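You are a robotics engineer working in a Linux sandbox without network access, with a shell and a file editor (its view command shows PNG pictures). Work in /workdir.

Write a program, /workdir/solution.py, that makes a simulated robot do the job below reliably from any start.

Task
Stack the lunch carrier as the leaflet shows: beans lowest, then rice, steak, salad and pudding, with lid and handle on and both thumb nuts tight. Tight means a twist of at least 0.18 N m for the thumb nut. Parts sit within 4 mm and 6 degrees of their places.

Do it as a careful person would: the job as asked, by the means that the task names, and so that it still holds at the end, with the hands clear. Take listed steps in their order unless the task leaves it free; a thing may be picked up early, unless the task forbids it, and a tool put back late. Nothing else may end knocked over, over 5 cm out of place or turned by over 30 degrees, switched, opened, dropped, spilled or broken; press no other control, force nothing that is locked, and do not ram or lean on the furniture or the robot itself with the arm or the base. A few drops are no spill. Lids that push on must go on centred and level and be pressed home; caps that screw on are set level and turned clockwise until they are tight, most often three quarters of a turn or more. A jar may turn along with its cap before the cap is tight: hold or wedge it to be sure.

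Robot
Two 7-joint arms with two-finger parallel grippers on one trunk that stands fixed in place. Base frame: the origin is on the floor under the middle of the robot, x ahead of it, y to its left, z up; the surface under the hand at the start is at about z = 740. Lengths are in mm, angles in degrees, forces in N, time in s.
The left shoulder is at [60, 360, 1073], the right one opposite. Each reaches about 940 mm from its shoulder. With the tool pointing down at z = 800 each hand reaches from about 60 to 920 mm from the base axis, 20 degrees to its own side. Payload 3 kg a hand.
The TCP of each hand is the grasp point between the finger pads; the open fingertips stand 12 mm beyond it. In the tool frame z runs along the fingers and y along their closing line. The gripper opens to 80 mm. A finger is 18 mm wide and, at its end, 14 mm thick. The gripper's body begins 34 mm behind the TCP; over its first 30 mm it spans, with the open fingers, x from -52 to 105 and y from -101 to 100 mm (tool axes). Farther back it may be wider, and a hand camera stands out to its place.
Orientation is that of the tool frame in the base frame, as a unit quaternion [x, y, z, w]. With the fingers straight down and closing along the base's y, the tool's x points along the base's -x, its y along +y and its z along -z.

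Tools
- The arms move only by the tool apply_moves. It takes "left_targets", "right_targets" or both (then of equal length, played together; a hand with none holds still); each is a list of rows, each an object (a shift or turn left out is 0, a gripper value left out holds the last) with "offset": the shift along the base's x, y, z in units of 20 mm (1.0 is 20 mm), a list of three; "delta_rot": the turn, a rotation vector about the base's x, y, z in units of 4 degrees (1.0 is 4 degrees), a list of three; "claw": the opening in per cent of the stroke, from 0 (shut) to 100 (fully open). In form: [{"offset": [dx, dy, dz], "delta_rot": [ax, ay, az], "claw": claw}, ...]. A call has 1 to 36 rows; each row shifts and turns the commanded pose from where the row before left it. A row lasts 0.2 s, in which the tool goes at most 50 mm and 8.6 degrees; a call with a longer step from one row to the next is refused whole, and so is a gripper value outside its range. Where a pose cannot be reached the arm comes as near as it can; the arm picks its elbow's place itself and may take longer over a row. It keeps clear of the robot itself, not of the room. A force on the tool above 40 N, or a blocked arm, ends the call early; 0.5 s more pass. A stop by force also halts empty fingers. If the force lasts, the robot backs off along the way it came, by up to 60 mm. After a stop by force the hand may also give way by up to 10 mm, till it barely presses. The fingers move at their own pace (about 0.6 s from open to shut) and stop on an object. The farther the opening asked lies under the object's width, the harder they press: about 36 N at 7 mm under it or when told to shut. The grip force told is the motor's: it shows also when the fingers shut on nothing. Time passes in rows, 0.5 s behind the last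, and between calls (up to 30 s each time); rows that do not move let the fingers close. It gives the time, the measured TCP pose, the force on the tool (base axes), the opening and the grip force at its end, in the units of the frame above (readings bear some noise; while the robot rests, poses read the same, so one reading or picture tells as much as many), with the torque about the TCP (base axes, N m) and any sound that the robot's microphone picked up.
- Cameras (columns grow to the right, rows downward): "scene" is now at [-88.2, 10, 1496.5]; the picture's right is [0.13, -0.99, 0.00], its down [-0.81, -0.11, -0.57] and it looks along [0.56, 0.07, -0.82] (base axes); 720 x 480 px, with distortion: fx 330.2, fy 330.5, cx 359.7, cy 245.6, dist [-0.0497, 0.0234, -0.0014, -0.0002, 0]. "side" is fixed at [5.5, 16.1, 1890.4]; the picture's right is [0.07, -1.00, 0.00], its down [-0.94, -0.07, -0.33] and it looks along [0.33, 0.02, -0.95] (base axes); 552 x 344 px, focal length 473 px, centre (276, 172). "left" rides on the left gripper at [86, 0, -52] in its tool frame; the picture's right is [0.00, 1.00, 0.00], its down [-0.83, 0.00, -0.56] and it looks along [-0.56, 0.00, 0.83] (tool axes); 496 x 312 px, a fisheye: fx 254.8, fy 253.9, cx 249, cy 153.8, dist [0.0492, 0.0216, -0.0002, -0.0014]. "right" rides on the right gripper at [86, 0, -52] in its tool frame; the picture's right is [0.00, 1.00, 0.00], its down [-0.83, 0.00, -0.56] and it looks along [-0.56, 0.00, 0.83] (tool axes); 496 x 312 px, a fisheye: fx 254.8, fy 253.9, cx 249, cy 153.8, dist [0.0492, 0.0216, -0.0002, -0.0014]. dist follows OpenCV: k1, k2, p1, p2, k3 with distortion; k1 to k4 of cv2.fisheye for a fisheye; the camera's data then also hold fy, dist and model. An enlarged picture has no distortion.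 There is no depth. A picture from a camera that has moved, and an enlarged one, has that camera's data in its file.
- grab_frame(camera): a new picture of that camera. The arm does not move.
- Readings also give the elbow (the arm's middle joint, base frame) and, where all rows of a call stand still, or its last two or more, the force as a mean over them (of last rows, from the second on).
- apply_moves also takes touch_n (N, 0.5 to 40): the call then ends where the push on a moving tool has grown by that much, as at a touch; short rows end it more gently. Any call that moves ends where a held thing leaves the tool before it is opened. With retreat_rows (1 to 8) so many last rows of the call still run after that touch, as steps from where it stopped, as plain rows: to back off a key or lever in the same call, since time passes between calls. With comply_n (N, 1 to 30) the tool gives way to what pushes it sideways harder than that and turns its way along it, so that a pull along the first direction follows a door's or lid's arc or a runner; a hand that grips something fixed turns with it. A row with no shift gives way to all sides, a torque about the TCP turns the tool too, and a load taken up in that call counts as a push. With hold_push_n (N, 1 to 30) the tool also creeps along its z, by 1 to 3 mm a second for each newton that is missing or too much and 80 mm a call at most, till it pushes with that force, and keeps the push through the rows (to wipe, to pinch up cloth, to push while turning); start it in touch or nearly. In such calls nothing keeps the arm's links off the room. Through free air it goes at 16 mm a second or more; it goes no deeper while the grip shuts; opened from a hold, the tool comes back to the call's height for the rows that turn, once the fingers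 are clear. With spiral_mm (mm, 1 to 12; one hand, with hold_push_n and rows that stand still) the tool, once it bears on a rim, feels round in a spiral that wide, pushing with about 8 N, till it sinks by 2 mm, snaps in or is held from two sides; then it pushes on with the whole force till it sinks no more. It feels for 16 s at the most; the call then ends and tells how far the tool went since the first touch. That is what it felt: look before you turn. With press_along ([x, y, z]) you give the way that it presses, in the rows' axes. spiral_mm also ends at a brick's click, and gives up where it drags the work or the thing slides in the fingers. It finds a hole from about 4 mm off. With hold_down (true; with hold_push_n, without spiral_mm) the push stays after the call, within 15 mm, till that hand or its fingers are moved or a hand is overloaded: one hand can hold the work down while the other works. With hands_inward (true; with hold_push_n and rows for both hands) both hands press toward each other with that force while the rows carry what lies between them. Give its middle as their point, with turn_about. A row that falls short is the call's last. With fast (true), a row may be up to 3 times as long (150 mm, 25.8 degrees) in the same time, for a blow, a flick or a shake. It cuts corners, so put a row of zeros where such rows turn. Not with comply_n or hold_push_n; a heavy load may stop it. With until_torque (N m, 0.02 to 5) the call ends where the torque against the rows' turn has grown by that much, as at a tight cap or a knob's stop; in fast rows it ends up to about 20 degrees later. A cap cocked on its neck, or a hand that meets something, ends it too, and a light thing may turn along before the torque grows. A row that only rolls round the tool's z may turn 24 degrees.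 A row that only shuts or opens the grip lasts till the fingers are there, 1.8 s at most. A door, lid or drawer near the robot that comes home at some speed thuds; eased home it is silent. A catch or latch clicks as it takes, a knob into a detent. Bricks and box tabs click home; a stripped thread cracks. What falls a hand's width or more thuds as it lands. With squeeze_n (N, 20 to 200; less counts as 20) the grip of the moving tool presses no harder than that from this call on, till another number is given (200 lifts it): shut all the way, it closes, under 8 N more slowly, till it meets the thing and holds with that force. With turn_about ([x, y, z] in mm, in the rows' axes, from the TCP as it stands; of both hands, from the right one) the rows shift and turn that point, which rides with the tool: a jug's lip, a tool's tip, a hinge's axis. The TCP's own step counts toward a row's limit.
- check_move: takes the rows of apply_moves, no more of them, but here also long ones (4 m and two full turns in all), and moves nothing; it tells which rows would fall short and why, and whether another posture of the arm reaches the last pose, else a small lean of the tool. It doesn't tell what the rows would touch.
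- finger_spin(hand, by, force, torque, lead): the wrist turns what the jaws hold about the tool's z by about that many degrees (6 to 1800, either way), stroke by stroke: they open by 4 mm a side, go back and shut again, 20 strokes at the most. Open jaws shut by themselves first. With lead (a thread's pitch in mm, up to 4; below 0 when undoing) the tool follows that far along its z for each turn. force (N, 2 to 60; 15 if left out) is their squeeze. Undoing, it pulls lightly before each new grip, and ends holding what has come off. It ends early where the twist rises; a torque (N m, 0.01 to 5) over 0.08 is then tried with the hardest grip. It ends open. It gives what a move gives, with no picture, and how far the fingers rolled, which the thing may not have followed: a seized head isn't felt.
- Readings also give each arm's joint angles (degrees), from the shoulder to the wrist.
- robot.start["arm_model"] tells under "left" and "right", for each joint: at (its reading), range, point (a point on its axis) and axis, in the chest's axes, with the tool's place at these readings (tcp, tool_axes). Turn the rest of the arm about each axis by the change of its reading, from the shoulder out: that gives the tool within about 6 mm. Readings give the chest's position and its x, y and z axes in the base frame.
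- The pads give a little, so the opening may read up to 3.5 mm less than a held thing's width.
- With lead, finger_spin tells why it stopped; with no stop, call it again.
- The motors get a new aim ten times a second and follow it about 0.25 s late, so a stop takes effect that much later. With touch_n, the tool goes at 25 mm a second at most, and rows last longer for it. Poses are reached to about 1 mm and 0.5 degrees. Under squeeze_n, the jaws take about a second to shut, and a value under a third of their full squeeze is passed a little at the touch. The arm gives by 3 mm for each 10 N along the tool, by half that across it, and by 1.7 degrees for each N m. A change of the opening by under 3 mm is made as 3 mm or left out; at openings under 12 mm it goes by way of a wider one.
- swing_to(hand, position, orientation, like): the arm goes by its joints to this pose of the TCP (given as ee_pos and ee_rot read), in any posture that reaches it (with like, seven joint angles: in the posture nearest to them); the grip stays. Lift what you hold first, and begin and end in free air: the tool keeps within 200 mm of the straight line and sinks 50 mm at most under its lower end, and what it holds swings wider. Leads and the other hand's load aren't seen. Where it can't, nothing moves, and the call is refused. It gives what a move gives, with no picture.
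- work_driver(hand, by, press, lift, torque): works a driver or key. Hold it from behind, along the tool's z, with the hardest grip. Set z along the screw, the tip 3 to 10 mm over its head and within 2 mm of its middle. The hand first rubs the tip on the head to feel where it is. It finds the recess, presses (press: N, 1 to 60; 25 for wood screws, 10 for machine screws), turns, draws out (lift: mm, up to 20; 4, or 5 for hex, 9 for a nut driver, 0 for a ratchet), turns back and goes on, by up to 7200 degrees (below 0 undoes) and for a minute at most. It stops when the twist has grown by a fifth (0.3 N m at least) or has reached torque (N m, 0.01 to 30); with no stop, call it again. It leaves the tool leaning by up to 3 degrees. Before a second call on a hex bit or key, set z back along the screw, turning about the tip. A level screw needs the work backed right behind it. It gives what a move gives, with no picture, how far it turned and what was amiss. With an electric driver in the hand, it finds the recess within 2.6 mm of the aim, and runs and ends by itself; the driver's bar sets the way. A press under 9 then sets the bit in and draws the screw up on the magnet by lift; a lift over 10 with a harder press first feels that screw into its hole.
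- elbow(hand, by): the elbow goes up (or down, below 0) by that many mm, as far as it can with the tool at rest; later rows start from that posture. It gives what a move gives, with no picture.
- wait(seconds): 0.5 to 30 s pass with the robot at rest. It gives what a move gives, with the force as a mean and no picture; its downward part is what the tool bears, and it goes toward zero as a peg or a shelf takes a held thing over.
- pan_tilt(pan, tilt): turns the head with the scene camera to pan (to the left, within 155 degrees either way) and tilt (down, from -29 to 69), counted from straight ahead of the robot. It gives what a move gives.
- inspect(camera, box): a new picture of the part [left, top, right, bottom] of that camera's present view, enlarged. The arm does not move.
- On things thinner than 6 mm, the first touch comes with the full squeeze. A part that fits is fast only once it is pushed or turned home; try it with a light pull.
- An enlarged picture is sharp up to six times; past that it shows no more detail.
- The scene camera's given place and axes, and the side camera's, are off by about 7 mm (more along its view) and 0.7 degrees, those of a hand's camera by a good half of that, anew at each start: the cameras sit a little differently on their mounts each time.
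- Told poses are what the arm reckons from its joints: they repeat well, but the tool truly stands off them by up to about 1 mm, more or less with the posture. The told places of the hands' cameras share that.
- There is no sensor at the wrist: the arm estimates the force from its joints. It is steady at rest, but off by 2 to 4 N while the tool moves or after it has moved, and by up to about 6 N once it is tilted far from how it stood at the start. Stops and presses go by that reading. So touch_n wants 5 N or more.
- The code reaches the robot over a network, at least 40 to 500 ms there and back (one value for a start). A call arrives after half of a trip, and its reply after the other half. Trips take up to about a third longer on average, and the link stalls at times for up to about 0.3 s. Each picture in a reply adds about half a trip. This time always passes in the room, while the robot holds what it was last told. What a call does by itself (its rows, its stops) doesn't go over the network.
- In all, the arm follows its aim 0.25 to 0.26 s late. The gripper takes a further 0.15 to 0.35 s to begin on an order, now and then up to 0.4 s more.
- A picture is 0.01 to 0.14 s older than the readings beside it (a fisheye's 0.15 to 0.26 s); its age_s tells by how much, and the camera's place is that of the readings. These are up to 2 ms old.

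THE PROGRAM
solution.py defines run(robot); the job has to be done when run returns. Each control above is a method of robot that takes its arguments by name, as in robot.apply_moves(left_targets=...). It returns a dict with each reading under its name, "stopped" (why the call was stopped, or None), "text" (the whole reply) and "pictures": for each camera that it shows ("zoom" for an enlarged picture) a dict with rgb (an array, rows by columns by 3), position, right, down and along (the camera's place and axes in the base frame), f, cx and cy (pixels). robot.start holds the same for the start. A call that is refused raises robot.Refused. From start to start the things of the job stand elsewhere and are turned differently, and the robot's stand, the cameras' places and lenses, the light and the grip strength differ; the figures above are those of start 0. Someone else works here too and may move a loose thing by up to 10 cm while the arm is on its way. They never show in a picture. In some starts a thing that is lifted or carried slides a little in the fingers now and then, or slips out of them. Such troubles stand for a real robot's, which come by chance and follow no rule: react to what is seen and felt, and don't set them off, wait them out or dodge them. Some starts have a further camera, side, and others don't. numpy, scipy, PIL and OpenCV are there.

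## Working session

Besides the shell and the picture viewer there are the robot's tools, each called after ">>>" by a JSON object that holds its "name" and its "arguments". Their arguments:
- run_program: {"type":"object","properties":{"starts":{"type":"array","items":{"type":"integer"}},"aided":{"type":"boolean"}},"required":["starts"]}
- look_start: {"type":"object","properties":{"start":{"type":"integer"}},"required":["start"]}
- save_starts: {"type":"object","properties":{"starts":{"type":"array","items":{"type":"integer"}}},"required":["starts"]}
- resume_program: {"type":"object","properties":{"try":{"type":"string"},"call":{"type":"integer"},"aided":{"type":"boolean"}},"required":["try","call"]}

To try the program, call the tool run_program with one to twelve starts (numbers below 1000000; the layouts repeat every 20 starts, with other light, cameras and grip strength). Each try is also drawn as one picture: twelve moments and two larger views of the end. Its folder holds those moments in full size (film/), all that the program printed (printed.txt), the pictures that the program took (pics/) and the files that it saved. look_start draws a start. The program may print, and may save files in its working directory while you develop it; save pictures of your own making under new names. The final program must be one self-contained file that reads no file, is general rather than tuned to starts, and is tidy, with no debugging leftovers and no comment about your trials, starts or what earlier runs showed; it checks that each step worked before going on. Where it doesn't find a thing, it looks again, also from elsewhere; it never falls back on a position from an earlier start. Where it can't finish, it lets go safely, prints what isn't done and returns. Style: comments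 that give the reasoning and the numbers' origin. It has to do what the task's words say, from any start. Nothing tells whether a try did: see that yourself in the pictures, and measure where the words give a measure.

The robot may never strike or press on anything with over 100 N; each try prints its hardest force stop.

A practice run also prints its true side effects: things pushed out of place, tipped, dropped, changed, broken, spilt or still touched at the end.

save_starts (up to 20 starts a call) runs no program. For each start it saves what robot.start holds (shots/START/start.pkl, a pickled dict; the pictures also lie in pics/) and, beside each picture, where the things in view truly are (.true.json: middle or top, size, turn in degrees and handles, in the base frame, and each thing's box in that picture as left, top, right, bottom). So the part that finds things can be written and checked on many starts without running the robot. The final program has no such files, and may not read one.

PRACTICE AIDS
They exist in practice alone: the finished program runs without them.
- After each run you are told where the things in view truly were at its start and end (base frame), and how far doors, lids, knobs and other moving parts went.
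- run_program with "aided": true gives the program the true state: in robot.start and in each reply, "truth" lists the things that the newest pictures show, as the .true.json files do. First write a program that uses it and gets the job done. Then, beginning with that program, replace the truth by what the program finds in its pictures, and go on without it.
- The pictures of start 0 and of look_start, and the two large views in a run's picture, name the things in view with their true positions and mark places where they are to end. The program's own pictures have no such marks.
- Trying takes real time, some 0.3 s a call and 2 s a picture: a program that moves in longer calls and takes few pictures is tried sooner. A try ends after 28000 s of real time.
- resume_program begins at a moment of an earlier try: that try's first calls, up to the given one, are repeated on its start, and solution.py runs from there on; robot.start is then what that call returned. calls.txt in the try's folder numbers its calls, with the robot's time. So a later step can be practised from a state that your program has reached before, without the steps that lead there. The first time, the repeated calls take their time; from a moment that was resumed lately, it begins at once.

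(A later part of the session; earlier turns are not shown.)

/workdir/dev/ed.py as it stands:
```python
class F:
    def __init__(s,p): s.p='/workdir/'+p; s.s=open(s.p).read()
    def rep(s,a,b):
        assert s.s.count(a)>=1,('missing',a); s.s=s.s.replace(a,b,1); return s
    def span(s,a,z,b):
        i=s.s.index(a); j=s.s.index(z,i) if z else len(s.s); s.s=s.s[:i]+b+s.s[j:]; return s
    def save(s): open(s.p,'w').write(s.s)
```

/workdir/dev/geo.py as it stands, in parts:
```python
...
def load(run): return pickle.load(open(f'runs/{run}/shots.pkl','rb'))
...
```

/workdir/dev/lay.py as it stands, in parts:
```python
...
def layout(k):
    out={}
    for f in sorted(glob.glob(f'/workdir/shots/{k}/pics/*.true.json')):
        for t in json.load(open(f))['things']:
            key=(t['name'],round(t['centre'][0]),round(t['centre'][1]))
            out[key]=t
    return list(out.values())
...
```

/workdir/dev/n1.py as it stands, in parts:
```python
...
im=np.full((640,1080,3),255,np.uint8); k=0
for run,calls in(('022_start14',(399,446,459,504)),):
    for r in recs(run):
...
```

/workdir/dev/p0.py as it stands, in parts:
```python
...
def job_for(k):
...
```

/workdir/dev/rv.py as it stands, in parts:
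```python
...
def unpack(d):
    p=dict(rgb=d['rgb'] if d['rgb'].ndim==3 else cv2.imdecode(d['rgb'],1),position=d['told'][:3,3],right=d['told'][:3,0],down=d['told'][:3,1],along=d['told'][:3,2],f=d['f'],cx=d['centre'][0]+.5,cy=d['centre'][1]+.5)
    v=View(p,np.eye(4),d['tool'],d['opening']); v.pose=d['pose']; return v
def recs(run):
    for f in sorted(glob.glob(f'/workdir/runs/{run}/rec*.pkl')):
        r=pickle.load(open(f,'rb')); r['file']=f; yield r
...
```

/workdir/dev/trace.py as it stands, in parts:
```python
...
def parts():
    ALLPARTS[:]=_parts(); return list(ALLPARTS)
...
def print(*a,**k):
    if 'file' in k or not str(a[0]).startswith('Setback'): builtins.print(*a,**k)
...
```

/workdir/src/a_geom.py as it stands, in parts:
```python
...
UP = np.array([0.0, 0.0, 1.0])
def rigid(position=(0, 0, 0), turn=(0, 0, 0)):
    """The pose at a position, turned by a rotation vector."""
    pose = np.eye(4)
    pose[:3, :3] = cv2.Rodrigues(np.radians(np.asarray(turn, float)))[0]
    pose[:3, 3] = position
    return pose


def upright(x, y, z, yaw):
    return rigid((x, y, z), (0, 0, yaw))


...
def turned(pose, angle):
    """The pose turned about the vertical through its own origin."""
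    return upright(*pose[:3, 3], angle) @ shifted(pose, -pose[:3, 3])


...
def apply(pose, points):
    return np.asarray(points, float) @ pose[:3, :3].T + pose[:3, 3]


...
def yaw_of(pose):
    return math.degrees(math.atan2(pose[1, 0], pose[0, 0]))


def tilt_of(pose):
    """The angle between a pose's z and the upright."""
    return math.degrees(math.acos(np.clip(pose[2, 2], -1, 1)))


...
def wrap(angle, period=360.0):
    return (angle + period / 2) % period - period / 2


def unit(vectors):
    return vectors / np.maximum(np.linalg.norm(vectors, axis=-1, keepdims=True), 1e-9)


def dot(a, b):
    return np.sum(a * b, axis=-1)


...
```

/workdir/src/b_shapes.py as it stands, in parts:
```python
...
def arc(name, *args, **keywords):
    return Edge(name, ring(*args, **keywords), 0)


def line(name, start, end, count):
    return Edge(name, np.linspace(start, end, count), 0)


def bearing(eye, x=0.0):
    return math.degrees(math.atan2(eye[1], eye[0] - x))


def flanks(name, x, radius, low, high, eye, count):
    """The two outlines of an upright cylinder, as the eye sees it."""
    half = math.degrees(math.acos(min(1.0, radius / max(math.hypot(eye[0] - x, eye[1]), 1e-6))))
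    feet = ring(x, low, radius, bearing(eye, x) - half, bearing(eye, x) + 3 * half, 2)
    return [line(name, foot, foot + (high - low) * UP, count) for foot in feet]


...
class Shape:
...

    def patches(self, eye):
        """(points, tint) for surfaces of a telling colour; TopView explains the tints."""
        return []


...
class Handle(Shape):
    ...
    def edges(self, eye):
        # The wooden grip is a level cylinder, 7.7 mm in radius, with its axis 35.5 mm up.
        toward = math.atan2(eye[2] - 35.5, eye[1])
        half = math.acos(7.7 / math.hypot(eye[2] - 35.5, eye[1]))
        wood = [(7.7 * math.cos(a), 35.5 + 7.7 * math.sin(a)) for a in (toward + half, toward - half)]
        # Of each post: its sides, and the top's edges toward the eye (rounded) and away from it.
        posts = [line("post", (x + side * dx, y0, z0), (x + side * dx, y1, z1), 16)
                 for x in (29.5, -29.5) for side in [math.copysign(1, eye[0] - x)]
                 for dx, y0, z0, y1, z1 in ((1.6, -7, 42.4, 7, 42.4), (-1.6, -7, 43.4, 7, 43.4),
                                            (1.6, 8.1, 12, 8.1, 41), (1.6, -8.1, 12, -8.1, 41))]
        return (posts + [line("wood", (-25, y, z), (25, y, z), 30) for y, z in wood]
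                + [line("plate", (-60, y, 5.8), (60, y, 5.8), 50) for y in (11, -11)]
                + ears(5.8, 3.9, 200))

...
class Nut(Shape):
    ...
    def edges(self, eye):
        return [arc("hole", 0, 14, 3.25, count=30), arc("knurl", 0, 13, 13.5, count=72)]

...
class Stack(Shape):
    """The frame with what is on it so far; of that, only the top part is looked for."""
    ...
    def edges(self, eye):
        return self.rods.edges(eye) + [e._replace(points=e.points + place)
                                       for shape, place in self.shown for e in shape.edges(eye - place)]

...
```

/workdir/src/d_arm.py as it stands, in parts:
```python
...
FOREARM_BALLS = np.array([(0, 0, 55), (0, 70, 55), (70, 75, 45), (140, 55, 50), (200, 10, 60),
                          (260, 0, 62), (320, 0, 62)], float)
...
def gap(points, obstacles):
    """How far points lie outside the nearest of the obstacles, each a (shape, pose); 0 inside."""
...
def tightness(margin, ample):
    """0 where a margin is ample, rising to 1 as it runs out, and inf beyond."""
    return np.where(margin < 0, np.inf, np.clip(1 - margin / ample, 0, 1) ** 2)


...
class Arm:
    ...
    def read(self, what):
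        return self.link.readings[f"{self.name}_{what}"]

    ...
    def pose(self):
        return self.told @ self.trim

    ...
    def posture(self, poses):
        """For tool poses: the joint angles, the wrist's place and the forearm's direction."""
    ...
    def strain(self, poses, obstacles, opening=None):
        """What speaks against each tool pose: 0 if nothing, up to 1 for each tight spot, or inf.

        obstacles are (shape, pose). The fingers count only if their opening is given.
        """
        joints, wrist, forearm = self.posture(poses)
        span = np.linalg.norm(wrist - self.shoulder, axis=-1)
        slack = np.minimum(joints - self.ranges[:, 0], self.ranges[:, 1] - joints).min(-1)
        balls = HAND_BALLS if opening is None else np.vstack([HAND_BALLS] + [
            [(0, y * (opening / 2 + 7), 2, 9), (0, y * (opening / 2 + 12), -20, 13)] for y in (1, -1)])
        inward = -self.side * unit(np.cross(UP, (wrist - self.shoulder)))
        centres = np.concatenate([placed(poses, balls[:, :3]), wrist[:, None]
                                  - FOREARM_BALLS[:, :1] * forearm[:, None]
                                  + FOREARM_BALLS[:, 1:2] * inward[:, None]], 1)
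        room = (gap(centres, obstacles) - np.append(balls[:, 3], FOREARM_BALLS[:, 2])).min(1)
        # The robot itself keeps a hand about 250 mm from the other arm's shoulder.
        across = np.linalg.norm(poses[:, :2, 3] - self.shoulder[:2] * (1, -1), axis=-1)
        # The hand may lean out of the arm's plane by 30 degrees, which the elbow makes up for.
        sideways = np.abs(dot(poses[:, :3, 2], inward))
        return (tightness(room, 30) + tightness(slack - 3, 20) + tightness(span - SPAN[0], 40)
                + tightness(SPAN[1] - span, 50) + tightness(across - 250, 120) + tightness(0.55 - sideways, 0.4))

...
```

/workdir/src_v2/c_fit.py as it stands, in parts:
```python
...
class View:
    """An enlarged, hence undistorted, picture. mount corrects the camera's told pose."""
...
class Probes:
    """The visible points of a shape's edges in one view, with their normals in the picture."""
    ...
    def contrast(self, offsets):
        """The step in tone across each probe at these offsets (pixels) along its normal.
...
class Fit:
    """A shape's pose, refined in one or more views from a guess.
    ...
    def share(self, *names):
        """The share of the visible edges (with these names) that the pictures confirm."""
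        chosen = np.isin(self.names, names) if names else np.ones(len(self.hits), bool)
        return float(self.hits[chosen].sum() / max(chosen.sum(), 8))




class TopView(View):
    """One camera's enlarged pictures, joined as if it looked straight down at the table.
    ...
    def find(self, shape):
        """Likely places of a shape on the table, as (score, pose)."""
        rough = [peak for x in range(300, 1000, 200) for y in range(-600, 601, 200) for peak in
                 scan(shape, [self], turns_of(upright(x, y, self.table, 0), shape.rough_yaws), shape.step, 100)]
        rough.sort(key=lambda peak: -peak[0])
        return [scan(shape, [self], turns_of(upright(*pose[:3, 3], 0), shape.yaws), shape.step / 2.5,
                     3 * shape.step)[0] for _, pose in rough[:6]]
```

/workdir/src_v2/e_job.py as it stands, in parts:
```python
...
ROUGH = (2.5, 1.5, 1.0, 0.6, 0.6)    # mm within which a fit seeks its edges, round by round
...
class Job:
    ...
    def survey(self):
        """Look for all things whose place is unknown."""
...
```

View /workdir/pics/m.png

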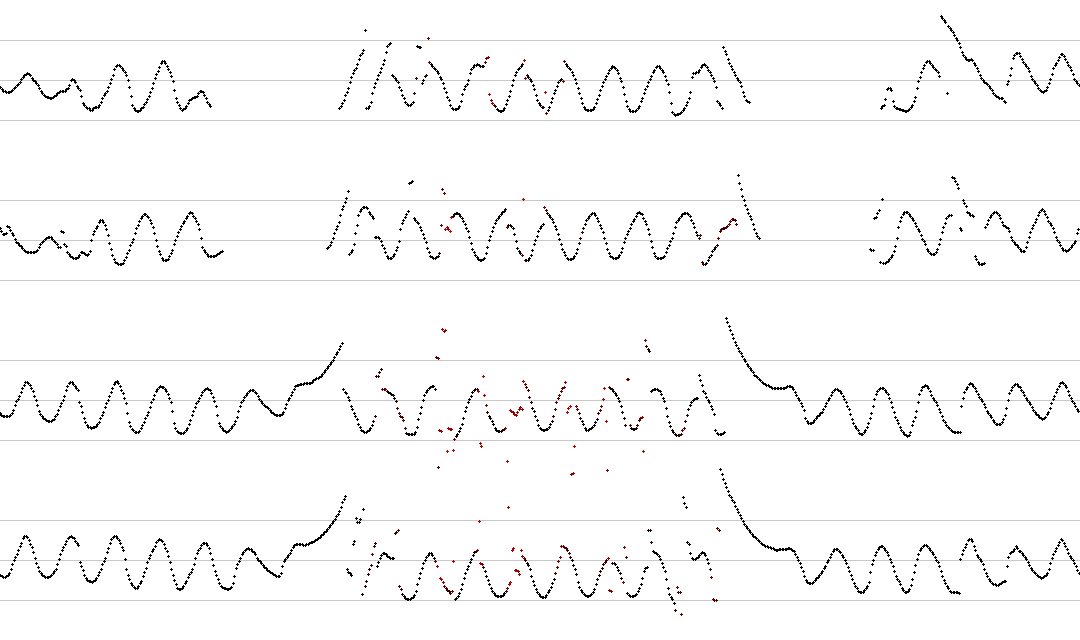

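```bash
cd /workdir; grep -B6 -A3 "leant" runs/022_start15/trace.txt | cut -c1-260 | head -40; ls runs/022_start15 runs/022_start15/film; sed -n '505,530p' runs/022_start15/calls.txt | cut -c1-200
```

```text
399 t609.2 seated r handle share 0.76 hole 0.90 err [0.3, -0.8, -0.4] -0.6 tilt 0.7/0 shift [-0.21, 0.43, 0.44]
399 t609.2 checkpoint  
399 t609.2 plan  first thumb nut strain inf 
399 t609.2 hold r first thumb nut lean 30 width 26.5 cost 3.57
404 t626.4 located r first thumb nut share 0.99 hole 1.00 err [-1.1, 0.0, 0.6]  tilt 0.0/0 
406 t628.0 located r first thumb nut share 1.00 hole 1.00 err [-1.2, 0.2, -0.0]  tilt 0.0/0 
   ! 407 t630.8 apply_moves stopped in row 11 (right hand): the arm was blocked (forearm on someth ['the right forearm leant on something, up to 43 N']
407 t630.8 setback the fingers met something on their way to the first thumb nut  
   ! 408 t633.8 apply_moves  ['the right forearm leant on something, up to 7 N']
418 t640.7 surveyed  unknown [] 
418 t640.7 plan  first thumb nut strain inf 
418 t640.7 hold r first thumb nut lean 30 width 26.5 cost 3.57
424 t674.0 located r first thumb nut share 0.99 hole 1.00 err [-1.5, 0.3, 0.4]  tilt 0.0/0 
426 t675.6 located r first thumb nut share 1.00 hole 1.00 err [-1.3, -0.1, 0.3]  tilt 0.0/0 
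   ! 427 t678.4 apply_moves stopped in row 11 (right hand): the arm was blocked (forearm on someth ['the right forearm leant on something, up to 43 N']
427 t678.4 setback the fingers met something on their way to the first thumb nut  
438 t688.1 surveyed  unknown [] 
438 t688.1 plan  first thumb nut strain inf 
438 t688.1 hold r first thumb nut lean 30 width 26.5 cost 3.57
444 t720.3 located r first thumb nut share 0.97 hole 1.00 err [-0.9, 0.3, 0.6]  tilt 0.0/0 
446 t721.8 located r first thumb nut share 1.00 hole 1.00 err [-0.9, -0.3, 0.2]  tilt 0.0/0 
   ! 447 t724.6 apply_moves  ['the right forearm leant on something, up to 21 N']
   ! 448 t726.2 apply_moves  ['the right forearm leant on something, up to 15 N']
   ! 449 t727.8 apply_moves  ['the right forearm leant on something, up to 11 N']
450 t727.8 held r first thumb nut share 1.00 hole 1.00 err [-0.6, -0.7, 0.3]  tilt 0.4/0 slid [1.23, -0.09, 1.31, -0.12, 0.24, 0.0]
450 t727.8 spot r at [425.0, -100.0, 739.29] lean 29.76 tilt 0.0
459 t745.1 plan l first thumb nut strain 0.41 lean 0 
runs/022_start15:
calls.txt
film
film.png
pics
printed.txt
rec001.pkl
rec002.pkl
rec003.pkl
rec004.pkl
rec005.pkl
rec006.pkl
rec007.pkl
rec008.pkl
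rec009.pkl
rec010.pkl
rec011.pkl
rec012.pkl
rec013.pkl
rec014.pkl
rec015.pkl
rec016.pkl
rec017.pkl
rec018.pkl
rec019.pkl
rec020.pkl
rec021.pkl
rec022.pkl
rec023.pkl
rec024.pkl
rec025.pkl
rec026.pkl
rec027.pkl
rec028.pkl
rec029.pkl
rec030.pkl
rec031.pkl
rec032.pkl
rec033.pkl
rec034.pkl
rec035.pkl
rec036.pkl
rec037.pkl
rec038.pkl
rec039.pkl
rec040.pkl
rec041.pkl
rec042.pkl
rec043.pkl
rec044.pkl
rec045.pkl
rec046.pkl
rec047.pkl
rec048.pkl
rec049.pkl
rec050.pkl
rec051.pkl
rec052.pkl
rec053.pkl
rec054.pkl
rec055.pkl
rec056.pkl
rec057.pkl
rec058.pkl
rec059.pkl
rec060.pkl
rec061.pkl
rec062.pkl
rec063.pkl
rec064.pkl
rec065.pkl
rec066.pkl
rec067.pkl
rec068.pkl
rec069.pkl
rec070.pkl
rec071.pkl
rec072.pkl
rec073.pkl
rec074.pkl
rec075.pkl
rec076.pkl
rec077.pkl
rec078.pkl
rec079.pkl
rec080.pkl
rec081.pkl
rec082.pkl
rec083.pkl
rec084.pkl
rec085.pkl
rec086.pkl
rec087.pkl
rec088.pkl
rec089.pkl
rec090.pkl
rec091.pkl
rec092.pkl
rec093.pkl
rec094.pkl
rec095.pkl
rec096.pkl
rec097.pkl
rec098.pkl
rec099.pkl
rec100.pkl
rec101.pkl
rec102.pkl
rec103.pkl
rec104.pkl
rec105.pkl
rec106.pkl
rec107.pkl
rec108.pkl
rec109.pkl
rec110.pkl
rec111.pkl
rec112.pkl
rec113.pkl
rec114.pkl
rec115.pkl
rec116.pkl
rec117.pkl
rec118.pkl
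rec119.pkl
rec120.pkl
rec121.pkl
rec122.pkl
rec123.pkl
rec124.pkl
solution.py
state118.pkl
state160.pkl
state241.pkl
state285.pkl
state322.pkl
state399.pkl
state40.pkl
state78.pkl
trace.txt

runs/022_start15/film:
00_0s.png
01_58s.png
02_82s.png
03_121s.png
04_158s.png
05_227s.png
06_281s.png
07_422s.png
08_523s.png
09_714s.png
10_838s.png
11_945s.png
505 812.7 s apply_moves
506 812.8 s inspect
507 813.8 s apply_moves
508 814.8 s apply_moves
509 818.9 s apply_moves
510 821.5 s apply_moves
511 821.5 s inspect
512 822.6 s apply_moves
513 823.8 s apply_moves
514 827.4 s apply_moves
515 829.8 s apply_moves
516 829.9 s inspect
517 831.0 s apply_moves
518 832.2 s apply_moves
519 837.7 s apply_moves
520 840.3 s apply_moves
521 840.4 s inspect
522 841.5 s apply_moves
523 842.7 s apply_moves
524 846.6 s apply_moves
525 849.0 s apply_moves
526 849.1 s inspect
527 850.1 s apply_moves
528 851.3 s apply_moves
529 855.3 s apply_moves
530 857.9 s apply_moves
```

```bash
cd /workdir; cat > dev/q1.py <<'E'
import sys; sys.path.insert(0,'/workdir/dev')
from rv import *
from p0 import job_for
j=job_for(15); a=j.scene.arms[1]
S=pickle.load(open('runs/022_start15/state399.pkl','rb')); st=S['poses']['frame']; print(st[:3,3],yaw_of(st))
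for r in recs('022_start15'):
    if r['call'] in(404,406,450):
        t=r['views'][0]['tool']; jt,w,f=a.posture(t); print(r['call'],t[:3,3].round(),t[:3,2].round(2),t[:3,0].round(2),jt.round(),w.round(),f.round(2))
        inward=-a.side*unit(np.cross(UP,w-a.shoulder)); print(' sideways',dot(t[:3,2],inward))
E
python3 dev/q1.py; cat runs/022_start15/pics/*.json | head -c 10; ls runs/022_start15/pics | grep -E "^0?4[0-2]" | head
```

```text
[ 375.55648684 -257.96972899  739.16627   ] 103.06677290308511
404 [ 341. -416.  881.] [-0.25  0.43 -0.87] [-0.43  0.75  0.5 ] [-24.  -9.   0. 162.   0.  53.  31.] [ 319. -473. 1098.] [ 0.43 -0.19 -0.88]
 sideways 0.2974561736692979
406 [ 337. -415.  797.] [-0.25  0.43 -0.87] [-0.43  0.75  0.5 ] [-24.   8.   0. 161.   0.  36.  32.] [ 316. -472. 1013.] [ 0.17 -0.08 -0.98]
 sideways 0.29393969471058007
450 [ 325. -396.  818.] [-0.26  0.43 -0.86] [-0.43  0.75  0.5 ] [-22.   2.   0. 165.   0.  38.  33.] [ 304. -456. 1033.] [ 0.22 -0.09 -0.97]
 sideways 0.30849814079533444
{"position040_zoom.json
040_zoom.png
400_zoom.json
400_zoom.png
401_zoom.json
401_zoom.png
402_zoom.json
402_zoom.png
408_zoom.json
408_zoom.png
```

View /workdir/runs/022_start15/film/09_714s.png

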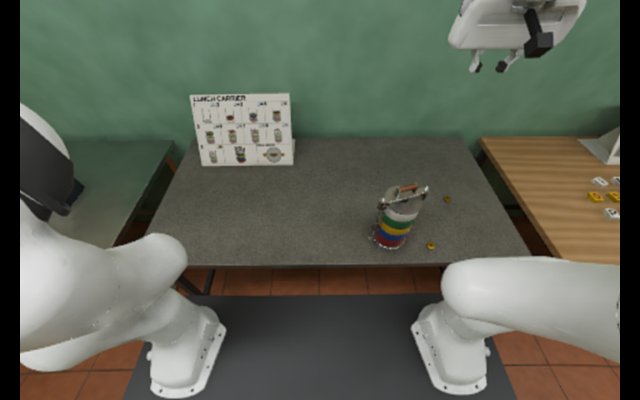

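```bash
cd /workdir; cat > dev/n2.py <<'E'
import sys; sys.path.insert(0,'/workdir/dev')
from rv import *
def mk(r,low,fl):
  class N2(Nut):
    def edges(self,eye):
        b=bearing(eye); e=[arc("hole",0,14,3.25,count=30),arc('knurl',0,13,r,b-45,b+45,47),arc('knurl',0,13,r,b+120,b+240,61)]
        if low is not None: e.append(arc('foot',0,low,r,b-45,b+45,47))
        if fl: e+=flanks('flank',0,fl,2,12,eye,12)
        return e
  return N2()
def err(r,pose):
    T=[t for t in r['truth'] if t['name']=='thumb nut']
    t=min(T,key=lambda t:np.linalg.norm(np.array(t['centre'])-pose[:3,3]))
    return apply(pose,(0,0,7))-t['centre']
D=[(run,r,unpack(r['views'][0])) for run in ['022_start14','022_start15'] for r in recs(run) if 'nut' in r.get('name','') and r['what'] in('held','located','nut') and r['share']>.6]
print(len(D))
for name,sh,reach in [('old',Nut(),ROUGH),('arcs',mk(13.5,None,0),ROUGH),('foot1',mk(13.5,1,0),ROUGH),('foot0',mk(13.5,0,0),ROUGH),('foot1 wide',mk(13.5,1,0),(2.5,1.5,1.2,1.2)),('foot1 fl wide',mk(13.5,1,13.75),(2.5,1.5,1.2,1.2)),('foot0 fl wide',mk(13.5,0,13.75),(2.5,1.5,1.2,1.2)),('foot0 fl',mk(13.5,0,13.75),ROUGH)]:
    acc=collections.defaultdict(list)
    for run,r,v in D:
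        if r['what']=='held': f=Fit(sh,[v],r['pose'],(3,.7,3,1.2,2,0),reach,pivot=v.tool)
        else: f=Fit(sh,[v],upright(*r['pose'][:3,3],0),(3,3,3,.3,.3,0),reach)
        acc[run[-2:],r['what']].append(np.r_[v.tool[:3,:3].T@err(r,f.pose),f.share()])
    print(name.ljust(14),' | '.join(f"{k[0]}{k[1][0]} x{np.mean(e,0)[0]:+.1f}~{np.std(e,0)[0]:.1f} z{np.mean(e,0)[2]:+.1f} s{np.mean(e,0)[3]:.2f}" for k,e in sorted(acc.items())))
E
python3 dev/n2.py
```

```text
69
old            14h x+0.8~0.9 z+0.5 s0.96 | 14l x+1.5~0.4 z-1.1 s0.96 | 14n x+1.7~0.7 z-0.1 s0.90 | 15h x+0.4~0.4 z-0.1 s0.97 | 15l x+1.1~0.5 z-0.6 s1.00 | 15n x+1.0~0.7 z-0.2 s0.94
arcs           14h x+0.4~1.1 z+0.7 s0.98 | 14l x+1.2~0.2 z-0.7 s0.99 | 14n x+0.4~0.4 z+0.7 s0.92 | 15h x+0.2~0.8 z-0.0 s0.94 | 15l x+1.6~0.4 z-1.2 s0.95 | 15n x+0.7~0.3 z-0.1 s0.98
foot1          14h x-3.3~6.6 z+0.4 s0.72 | 14l x+1.1~0.4 z-0.5 s0.87 | 14n x+0.8~1.8 z+0.5 s0.80 | 15h x-6.5~6.1 z+3.5 s0.65 | 15l x+0.8~0.4 z-0.4 s0.73 | 15n x+1.4~1.4 z-0.4 s0.81
foot0          14h x+1.7~2.8 z-0.1 s0.80 | 14l x+1.3~0.4 z-0.8 s0.88 | 14n x-0.3~2.8 z+1.2 s0.78 | 15h x-0.6~2.9 z+0.3 s0.73 | 15l x+0.9~0.3 z-0.4 s0.72 | 15n x+0.9~1.8 z-0.2 s0.81
foot1 wide     14h x-3.7~7.3 z-0.5 s0.68 | 14l x+1.0~0.4 z-0.5 s0.85 | 14n x+2.2~3.4 z-0.4 s0.69 | 15h x-7.2~6.0 z+3.8 s0.64 | 15l x+0.5~0.5 z-0.2 s0.74 | 15n x+2.8~3.0 z-1.2 s0.76
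foot1 fl wide  14h x-3.7~7.4 z-0.4 s0.68 | 14l x+1.2~0.2 z-0.6 s0.86 | 14n x+0.5~1.7 z+0.7 s0.75 | 15h x-7.4~6.3 z+4.0 s0.64 | 15l x+0.4~0.3 z+0.0 s0.74 | 15n x+1.7~1.5 z-0.6 s0.75
foot0 fl wide  14h x+1.9~3.1 z-0.2 s0.78 | 14l x+1.2~0.1 z-0.7 s0.87 | 14n x-0.3~3.0 z+1.2 s0.70 | 15h x-0.9~3.4 z+0.5 s0.70 | 15l x+0.4~0.3 z+0.1 s0.72 | 15n x+0.7~2.2 z-0.1 s0.76
foot0 fl       14h x+1.7~2.8 z-0.1 s0.80 | 14l x+1.3~0.2 z-0.8 s0.89 | 14n x-0.7~2.3 z+1.4 s0.79 | 15h x-0.8~3.1 z+0.5 s0.72 | 15l x+0.5~0.2 z+0.0 s0.72 | 15n x+0.6~1.4 z-0.0 s0.80
```

```bash
cd /workdir; cat >> dev/n2.py <<'E'
E
python3 - <<'E'
import sys; sys.path.insert(0,'/workdir/dev')
src=open('/workdir/dev/n2.py').read(); exec(src[:src.index('for name,sh')])
class Foot(Nut):
    solids=[]
    def edges(self,eye): b=bearing(eye); return [arc('foot',0,0,13.5,b-30,b+30,61)]
ims=[]
for run,r,v in D[::3]:
    f=Fit(mk(13.5,None,0),[v],r['pose'],(3,.7,3,1.2,2,0),ROUGH,pivot=v.tool) if r['what']=='held' else Fit(mk(13.5,None,0),[v],upright(*r['pose'][:3,3],0),(3,3,3,.3,.3,0),ROUGH)
    zs=np.arange(-4,6,.25); sc=[]
    for z in zs:
        p=Probes(Foot(),v,f.pose@rigid((0,0,z))); sc.append(p.contrast(np.array([0.]))[:,0].mean())
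    sc=np.array(sc); print(run[-2:],r['what'],r['call'],zs[np.argmax(ndimage.uniform_filter1d(sc,3))],round(tilt_of(f.pose),1),end=' ; ')
E
```

```text
69
14 located 386 4.5 0.0 ; 14 held 399 4.75 0.6 ; 14 held 406 4.5 0.3 ; 14 located 431 4.75 0.0 ; 14 held 446 4.5 1.0 ; 14 nut 454 -3.0 0.1 ; 14 nut 469 -2.0 0.2 ; 14 nut 484 -1.75 0.1 ; 14 nut 499 0.5 0.1 ; 14 nut 514 -4.0 0.1 ; 14 nut 529 2.25 0.1 ; 14 held 568 4.75 0.7 ; 14 held 581 4.0 0.9 ; 14 held 590 4.0 0.2 ; 15 located 424 5.75 0.0 ; 15 located 446 5.75 0.0 ; 15 located 478 4.5 0.1 ; 15 held 491 4.25 0.7 ; 15 nut 501 4.25 0.0 ; 15 nut 516 4.25 0.0 ; 15 nut 531 -0.75 0.0 ; 15 nut 546 0.25 0.1 ; 15 nut 561 4.25 0.1 ; 
```

```bash
cd /workdir; python3 - <<'E'
import sys; sys.path.insert(0,'/workdir/dev')
src=open('/workdir/dev/n2.py').read()
i=src.index('for name,sh'); j=src.index('\n',i)
exec(src[:i]+"for name,sh,reach in [('f4.4',mk(13.5,4.4,0),ROUGH),('f4.4 wide',mk(13.5,4.4,0),(2.5,1.5,1.2,1.2)),('f4.4 fl',mk(13.5,4.4,13.75),ROUGH),('f4.4 fl wide',mk(13.5,4.4,13.75),(2.5,1.5,1.2,1.2)),('f4.6 fl wide',mk(13.5,4.6,13.75),(2.5,1.5,1.2,1.2)),('f4.2 fl wide',mk(13.5,4.2,13.75),(2.5,1.5,1.2,1.2))]:"+src[j:].replace("","",0))
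E
grep -n "thumb nut" -A8 shots/0/*/*scene.true.json shots/0/*scene.true.json 2>/dev/null | head -5; python3 -c "
import json,glob
f=glob.glob('/workdir/shots/0/**/*scene.true.json',recursive=True)[0]
d=json.load(open(f)); d=d if isinstance(d,list) else d.get('things',d)
for t in d: print({k:v for k,v in t.items() if k not in('box',)})" | cut -c1-260
```

```text
69
f4.4           14h x+0.4~0.5 z+0.7 s0.97 | 14l x+1.1~0.2 z-0.5 s0.98 | 14n x+0.5~0.4 z+0.7 s0.94 | 15h x+0.8~0.2 z-0.4 s0.94 | 15l x+0.7~0.5 z-0.2 s0.79 | 15n x+1.1~0.3 z-0.3 s0.96
f4.4 wide      14h x+0.4~0.5 z+0.8 s0.97 | 14l x+1.1~0.2 z-0.6 s0.99 | 14n x+0.6~0.4 z+0.6 s0.90 | 15h x+0.8~0.3 z-0.3 s0.94 | 15l x+0.7~0.5 z-0.3 s0.81 | 15n x+1.0~0.4 z-0.2 s0.96
f4.4 fl        14h x+0.4~0.5 z+0.7 s0.97 | 14l x+1.2~0.2 z-0.7 s0.98 | 14n x+0.8~0.3 z+0.5 s0.93 | 15h x+0.9~0.2 z-0.4 s0.94 | 15l x+0.6~0.3 z-0.1 s0.78 | 15n x+1.3~0.3 z-0.4 s0.95
f4.4 fl wide   14h x+0.4~0.5 z+0.8 s0.97 | 14l x+1.1~0.1 z-0.6 s0.98 | 14n x+0.6~0.3 z+0.6 s0.90 | 15h x+0.8~0.2 z-0.4 s0.94 | 15l x+0.6~0.3 z-0.2 s0.79 | 15n x+1.1~0.3 z-0.3 s0.94
f4.6 fl wide   14h x+1.2~0.5 z+0.3 s0.96 | 14l x+1.3~0.1 z-0.8 s0.98 | 14n x+1.1~0.3 z+0.3 s0.91 | 15h x+1.6~0.5 z-0.8 s0.93 | 15l x+0.7~0.4 z-0.2 s0.80 | 15n x+1.6~0.3 z-0.5 s0.94
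f4.2 fl wide   14h x-0.5~0.5 z+1.3 s0.96 | 14l x+1.0~0.1 z-0.4 s0.97 | 14n x+0.2~0.3 z+0.8 s0.86 | 15h x+0.0~0.3 z+0.1 s0.94 | 15l x+0.5~0.3 z-0.1 s0.79 | 15n x+0.6~0.3 z-0.0 s0.93
shots/0/pics/000_scene.true.json:1:{"time_s": 0.0, "things": [{"name": "carrier frame", "centre": [333.0, -20.0, 862.0], "size": [162.0, 120.0, 244.0], "yaw": 167.0, "tilt": 0, "foot_top_z": [740.0, 984.0], "box": [367, 200, 413, 311]}, {"name": "bean pan", "centre": [538.0, 467.0, 761.0], "size": [162.0, 111.0, 42.0], "yaw": -79.0, "tilt": 0, "foot_top_z": [740.0, 782.0], "box": [208, 186, 262, 221]}, {"name": "rice pan", "centre": [569.0, -10.0, 761.0], "size": [162.0, 111.0, 42.0], "yaw": -19.0, "tilt": 0, "foot_top_z": [740.0, 782.0], "box": [374, 190, 412, 229]}, {"name": "steak pan", "centre": [335.0, 202.0, 761.0], "size": [162.0, 111.0, 42.0], "yaw": -61.0, "tilt": 0, "foot_top_z": [740.0, 782.0], "box": [275, 248, 335, 291]}, {"name": "salad pan", "centre": [376.0, 444.0, 761.0], "size": [162.0, 111.0, 42.0], "yaw": -52.0, "tilt": 0, "foot_top_z": [740.0, 782.0], "box": [193, 227, 251, 268]}, {"name": "pudding pan", "centre": [549.0, 235.0, 761.0], "size": [162.0, 111.0, 42.0], "yaw": -45.0, "tilt": 0, "foot_top_z": [740.0, 782.0], "box": [286, 190, 333, 226]}, {"name": "carrier lid", "centre": [627.0, -229.0, 752.0], "size": [162.0, 112.0, 24.0], "yaw": 118.0, "tilt": 0, "foot_top_z": [740.0, 764.0], "box": [441, 193, 488, 221]}, {"name": "carrying handle", "centre": [378.0, -421.0, 762.0], "size": [162.0, 22.0, 44.0], "yaw": -16.0, "tilt": 0, "foot_top_z": [740.0, 784.0], "box": [534, 259, 552, 311]}, {"name": "thumb nut", "centre": [432.0, -205.0, 747.0], "size": [27.0, 27.0, 14.0], "yaw": 55.0, "tilt": 0, "foot_top_z": [740.0, 754.0], "box": [454, 253, 465, 263]}, {"name": "thumb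 nut", "centre": [344.0, -229.0, 747.0], "size": [27.0, 27.0, 14.0], "yaw": -172.0, "tilt": 0, "foot_top_z": [740.0, 754.0], "box": [465, 281, 476, 292]}, {"name": "carrier leaflet", "centre": [780.0, 422.0, 873.0], "size": [420.0, 193.0, 265.0], "yaw": -88.0, "tilt": 0, "foot_top_z": [740.0, 1005.0], "box": [191, 73, 336, 182]}]}
{'name': 'carrier frame', 'centre': [333.0, -20.0, 862.0], 'size': [162.0, 120.0, 244.0], 'yaw': 167.0, 'tilt': 0, 'foot_top_z': [740.0, 984.0]}
{'name': 'bean pan', 'centre': [538.0, 467.0, 761.0], 'size': [162.0, 111.0, 42.0], 'yaw': -79.0, 'tilt': 0, 'foot_top_z': [740.0, 782.0]}
{'name': 'rice pan', 'centre': [569.0, -10.0, 761.0], 'size': [162.0, 111.0, 42.0], 'yaw': -19.0, 'tilt': 0, 'foot_top_z': [740.0, 782.0]}
{'name': 'steak pan', 'centre': [335.0, 202.0, 761.0], 'size': [162.0, 111.0, 42.0], 'yaw': -61.0, 'tilt': 0, 'foot_top_z': [740.0, 782.0]}
{'name': 'salad pan', 'centre': [376.0, 444.0, 761.0], 'size': [162.0, 111.0, 42.0], 'yaw': -52.0, 'tilt': 0, 'foot_top_z': [740.0, 782.0]}
{'name': 'pudding pan', 'centre': [549.0, 235.0, 761.0], 'size': [162.0, 111.0, 42.0], 'yaw': -45.0, 'tilt': 0, 'foot_top_z': [740.0, 782.0]}
{'name': 'carrier lid', 'centre': [627.0, -229.0, 752.0], 'size': [162.0, 112.0, 24.0], 'yaw': 118.0, 'tilt': 0, 'foot_top_z': [740.0, 764.0]}
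{'name': 'carrying handle', 'centre': [378.0, -421.0, 762.0], 'size': [162.0, 22.0, 44.0], 'yaw': -16.0, 'tilt': 0, 'foot_top_z': [740.0, 784.0]}
{'name': 'thumb nut', 'centre': [432.0, -205.0, 747.0], 'size': [27.0, 27.0, 14.0], 'yaw': 55.0, 'tilt': 0, 'foot_top_z': [740.0, 754.0]}
{'name': 'thumb nut', 'centre': [344.0, -229.0, 747.0], 'size': [27.0, 27.0, 14.0], 'yaw': -172.0, 'tilt': 0, 'foot_top_z': [740.0, 754.0]}
{'name': 'carrier leaflet', 'centre': [780.0, 422.0, 873.0], 'size': [420.0, 193.0, 265.0], 'yaw': -88.0, 'tilt': 0, 'foot_top_z': [740.0, 1005.0]}
```

```bash
cd /workdir; head -20 dev/s2.py dev/lay.py | cut -c1-220; ls runs/022_start5/pics | head -14 | tr '\n' ' '; cat runs/022_start5/pics/006_zoom.json; du -sh runs; df -h . | tail -1
```

```text
==> dev/s2.py <==
for f in('a_geom','b_shapes','c_fit'): exec(open(f'src/{f}.py').read())
import time,pickle,sys
from lay import layout
SH={'bean':Pan((0.40,0.20,-0.55),(1.13,0.10,-1.0)),'rice':Pan((0,-0.05,0.65),(-0.4,-0.68,-0.7)),'steak':Pan((0.40,0.24,-0.29),(0.18,0.9,-0.25)),'salad':Pan((-0.1,0.7,0.25),(-0.65,0.43,-0.8)),'pudding':Pan((0.59,0.77,-0.3
for k in map(int,sys.argv[1:]):
    t=time.time()
    d=pickle.load(open(f'runs/010_start{k}/survey.pkl','rb')); v=TopView([View(p) for p in d['tiles']],740); L=layout(k); out=[]
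    for nm,sh in SH.items():
        C=v.find(sh); good=[]; false=[-1]
        for s,p in C:
            T=[u for u in L if nm in u['name'] and np.linalg.norm(np.array(u['centre'][:2])-(96.5*(nm=='leaflet'),0)-p[:2,3])<35]
            if T: good.append((round(s,2),round(wrap(yaw_of(p)-T[0]['yaw']-90*(nm=='leaflet'),180))*(nm!='nut')))
            else: false.append(round(s,2))
        out.append(f'{nm} {sorted(good)[::-1][:1+(nm=="nut")]} /{max(false)}')
    print(k,round(time.time()-t),' '.join(out).replace('[','').replace(']','').replace(', ',','))

==> dev/lay.py <==
import json,glob,numpy as np,cv2,math
def layout(k):
    out={}
    for f in sorted(glob.glob(f'/workdir/shots/{k}/pics/*.true.json')):
        for t in json.load(open(f))['things']:
            key=(t['name'],round(t['centre'][0]),round(t['centre'][1]))
            out[key]=t
    return list(out.values())
if __name__=='__main__':
    ims=[]
    for k in range(20):
        im=np.full((300,440,3),255,np.uint8); S=0.3
        P=lambda x,y:(int(220-y*S),int(300-x*S))
        for s in(1,-1):
            cv2.circle(im,P(60,s*360),4,(0,0,0),-1); cv2.circle(im,P(60,s*360),int(790*S),(200,200,200),1); cv2.circle(im,P(60,s*360),int(290*S),(200,200,255),1)
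        L=layout(k)
        for t in L:
            x,y,_=t['centre']; a=math.radians(t['yaw']); u=np.array([math.cos(a),math.sin(a)]); v=np.array([-u[1],u[0]])
            col={'bean':(0,0,200),'rice':(200,0,0),'stea':(0,200,220),'sala':(0,160,0),'pudd':(150,150,255)}.get(t['name'][:4],(60,60,60))
            if 'leaflet' in t['name'] or 'handle' in t['name']:
000_left.json 000_left.png 000_right.json 000_right.png 000_scene.json 000_scene.png 000_side.json 000_side.png 006_zoom.json 006_zoom.png 007_zoom.json 007_zoom.png 008_zoom.json 008_zoom.png {"position": [-83.9, 0.2, 1501.1], "right": [0.0021, -1.0, 0.0], "down": [-0.788, -0.0016, -0.6157], "along": [0.6157, 0.0013, -0.788], "f": 1080.9, "cx": 1067.6, "cy": 495.1, "age_s": 0.109}1.5G	runs
/dev/vda        252G  2.9G   79G   4% /
```

```bash
cd /workdir; cp -r src src_v3; cat > /tmp/e1.py <<'E'
import sys; sys.path.insert(0,'/workdir/dev')
from ed import F
f=F('src/b_shapes.py')
f.span('        # Of each post: its sides','                + [line("plate"','''        # The shiny posts show several edges side by side, which would only mislead a fit.
        return ([line("wood", (-25, y, z), (25, y, z), 30) for y, z in wood]
''')
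f.span('        return [arc("hole", 0, 14, 3.25','\n    def patches','''        # The knurl has 24 teeth, 0.3 mm either way of this radius; odd counts sample them evenly.
        near = bearing(eye)
        return [arc("hole", 0, 14, 3.25, count=30), arc("knurl", 0, 13, 13.5, near + 120, near + 240, 61),
                *(arc("knurl", 0, z, 13.5, near - 45, near + 45, 47) for z in (13, 4.25)),
                *flanks("knurl", 0, 13.75, 5, 12, eye, 12)]
''')
f.rep('''        return self.rods.edges(eye) + [e._replace(points=e.points + place)
                                       for shape, place in self.shown for e in shape.edges(eye - place)]''',
'''        # The nuts are left out, since their height changes as they are turned.
        return self.rods.edges(eye) + [e._replace(points=e.points + place) for shape, place in self.shown
                                       if not isinstance(shape, Nut) for e in shape.edges(eye - place)]''')
f.save()
f=F('src/d_arm.py')
f.span('        room = (gap(centres','        # The robot itself keeps','''        # The hand may lean out of the arm's plane by 30 degrees. The elbow makes up for that
        # in a way of its own, which moves the forearm by up to 75 mm.
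        sideways = np.abs(dot(poses[:, :3, 2], inward))
        room = gap(centres, obstacles) - np.append(balls[:, 3], FOREARM_BALLS[:, 2])
        room[:, len(balls):] -= 150 * sideways[:, None]
''')
f.span("        # The hand may lean out of the arm's plane by 30 degrees, which","        return (tightness(room",'')
f.rep('tightness(room, 30)','tightness(room.min(1), 30)')
f.save()
E
python3 /tmp/e1.py; cat > dev/sv.py <<'E'
import sys,json; sys.path.insert(0,'/workdir/dev')
from rv import *
from lay import layout
def tiles(run):
    if os.path.exists(f'runs/{run}/survey.pkl'): return pickle.load(open(f'runs/{run}/survey.pkl','rb'))['tiles']
    out=[]
    for f in sorted(glob.glob(f'runs/{run}/pics/*_zoom.json'))[:6]:
        d=json.load(open(f)); d['rgb']=cv2.imread(f[:-4]+'png')[:,:,::-1]; out.append(d)
    return out
if __name__=='__main__':
  SH={p.name.split()[-1] if 'pan' not in p.name else p.name.split()[0]:p.shape for p in parts()}; SH['frame']=Stack()
  for run in sys.argv[2:]:
    k=int(run.split('start')[1])%20; v=TopView([View(p) for p in tiles(run)],740); L=layout(k); out=[]
    for nm in sys.argv[1].split(','):
        good=[]; false=[-1]
        for s,p in v.find(SH[nm]):
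            T=[u for u in L if nm in u['name'] and np.linalg.norm(np.array(u['centre'][:2])-p[:2,3])<35]
            if T: good.append((round(s,2),round(wrap(yaw_of(p)-T[0]['yaw'],180))*(nm!='nut'),round(np.linalg.norm(np.array(T[0]['centre'][:2])-p[:2,3]))))
            else: false.append(round(s,2))
        out.append(f'{nm} {sorted(good)[::-1][:1+(nm=="nut")]} /{max(false)}')
    print(run,' '.join(out).replace('[','').replace(']','').replace(', ',','))
E
python3 dev/sv.py handle,nut $(ls runs | grep -E "^(010|022|015)")
```

```text
010_start0 handle (0.71,0,16) /0.4 nut (0.89,0,12),(0.88,0,14) /0.26
010_start1 handle (0.75,0,3) /0.43 nut (0.9,0,7),(0.86,0,2) /0.28
010_start10 handle (0.71,-1,24) /0.44 nut (0.88,0,16),(0.84,0,25) /0.3
010_start2 handle (0.82,-1,7) /0.44 nut (0.88,0,6),(0.87,0,7) /0.1
010_start3 handle (0.85,2,16) /0.25 nut (0.87,0,19),(0.86,0,20) /0.14
010_start4 handle (0.75,-2,6) /0.44 nut (0.89,0,4),(0.89,0,3) /0.31
010_start5 handle (0.74,-2,12) /0.45 nut (0.89,0,12),(0.89,0,12) /0.37
010_start6 handle (0.82,0,25) /0.44 nut (0.89,0,28),(0.86,0,30) /0.34
010_start7 handle (0.77,3,14) /0.3 nut (0.86,0,19),(0.84,0,20) /0.27
010_start8 handle (0.81,-2,8) /0.32 nut (0.89,0,6),(0.88,0,6) /0.29
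015_start18 handle (0.66,0,18) /0.49 nut (0.85,0,14),(0.85,0,13) /0.3
015_start4 handle (0.76,-2,6) /0.45 nut (0.88,0,5),(0.88,0,5) /0.38
022_start14 handle (0.82,-2,9) /0.47 nut (0.87,0,12),(0.87,0,10) /0.32
022_start15 handle (0.84,1,12) /0.28 nut (0.85,0,13),(0.83,0,17) /0.31
022_start5 handle (0.74,-2,12) /0.46 nut (0.89,0,12),(0.89,0,12) /0.39
```

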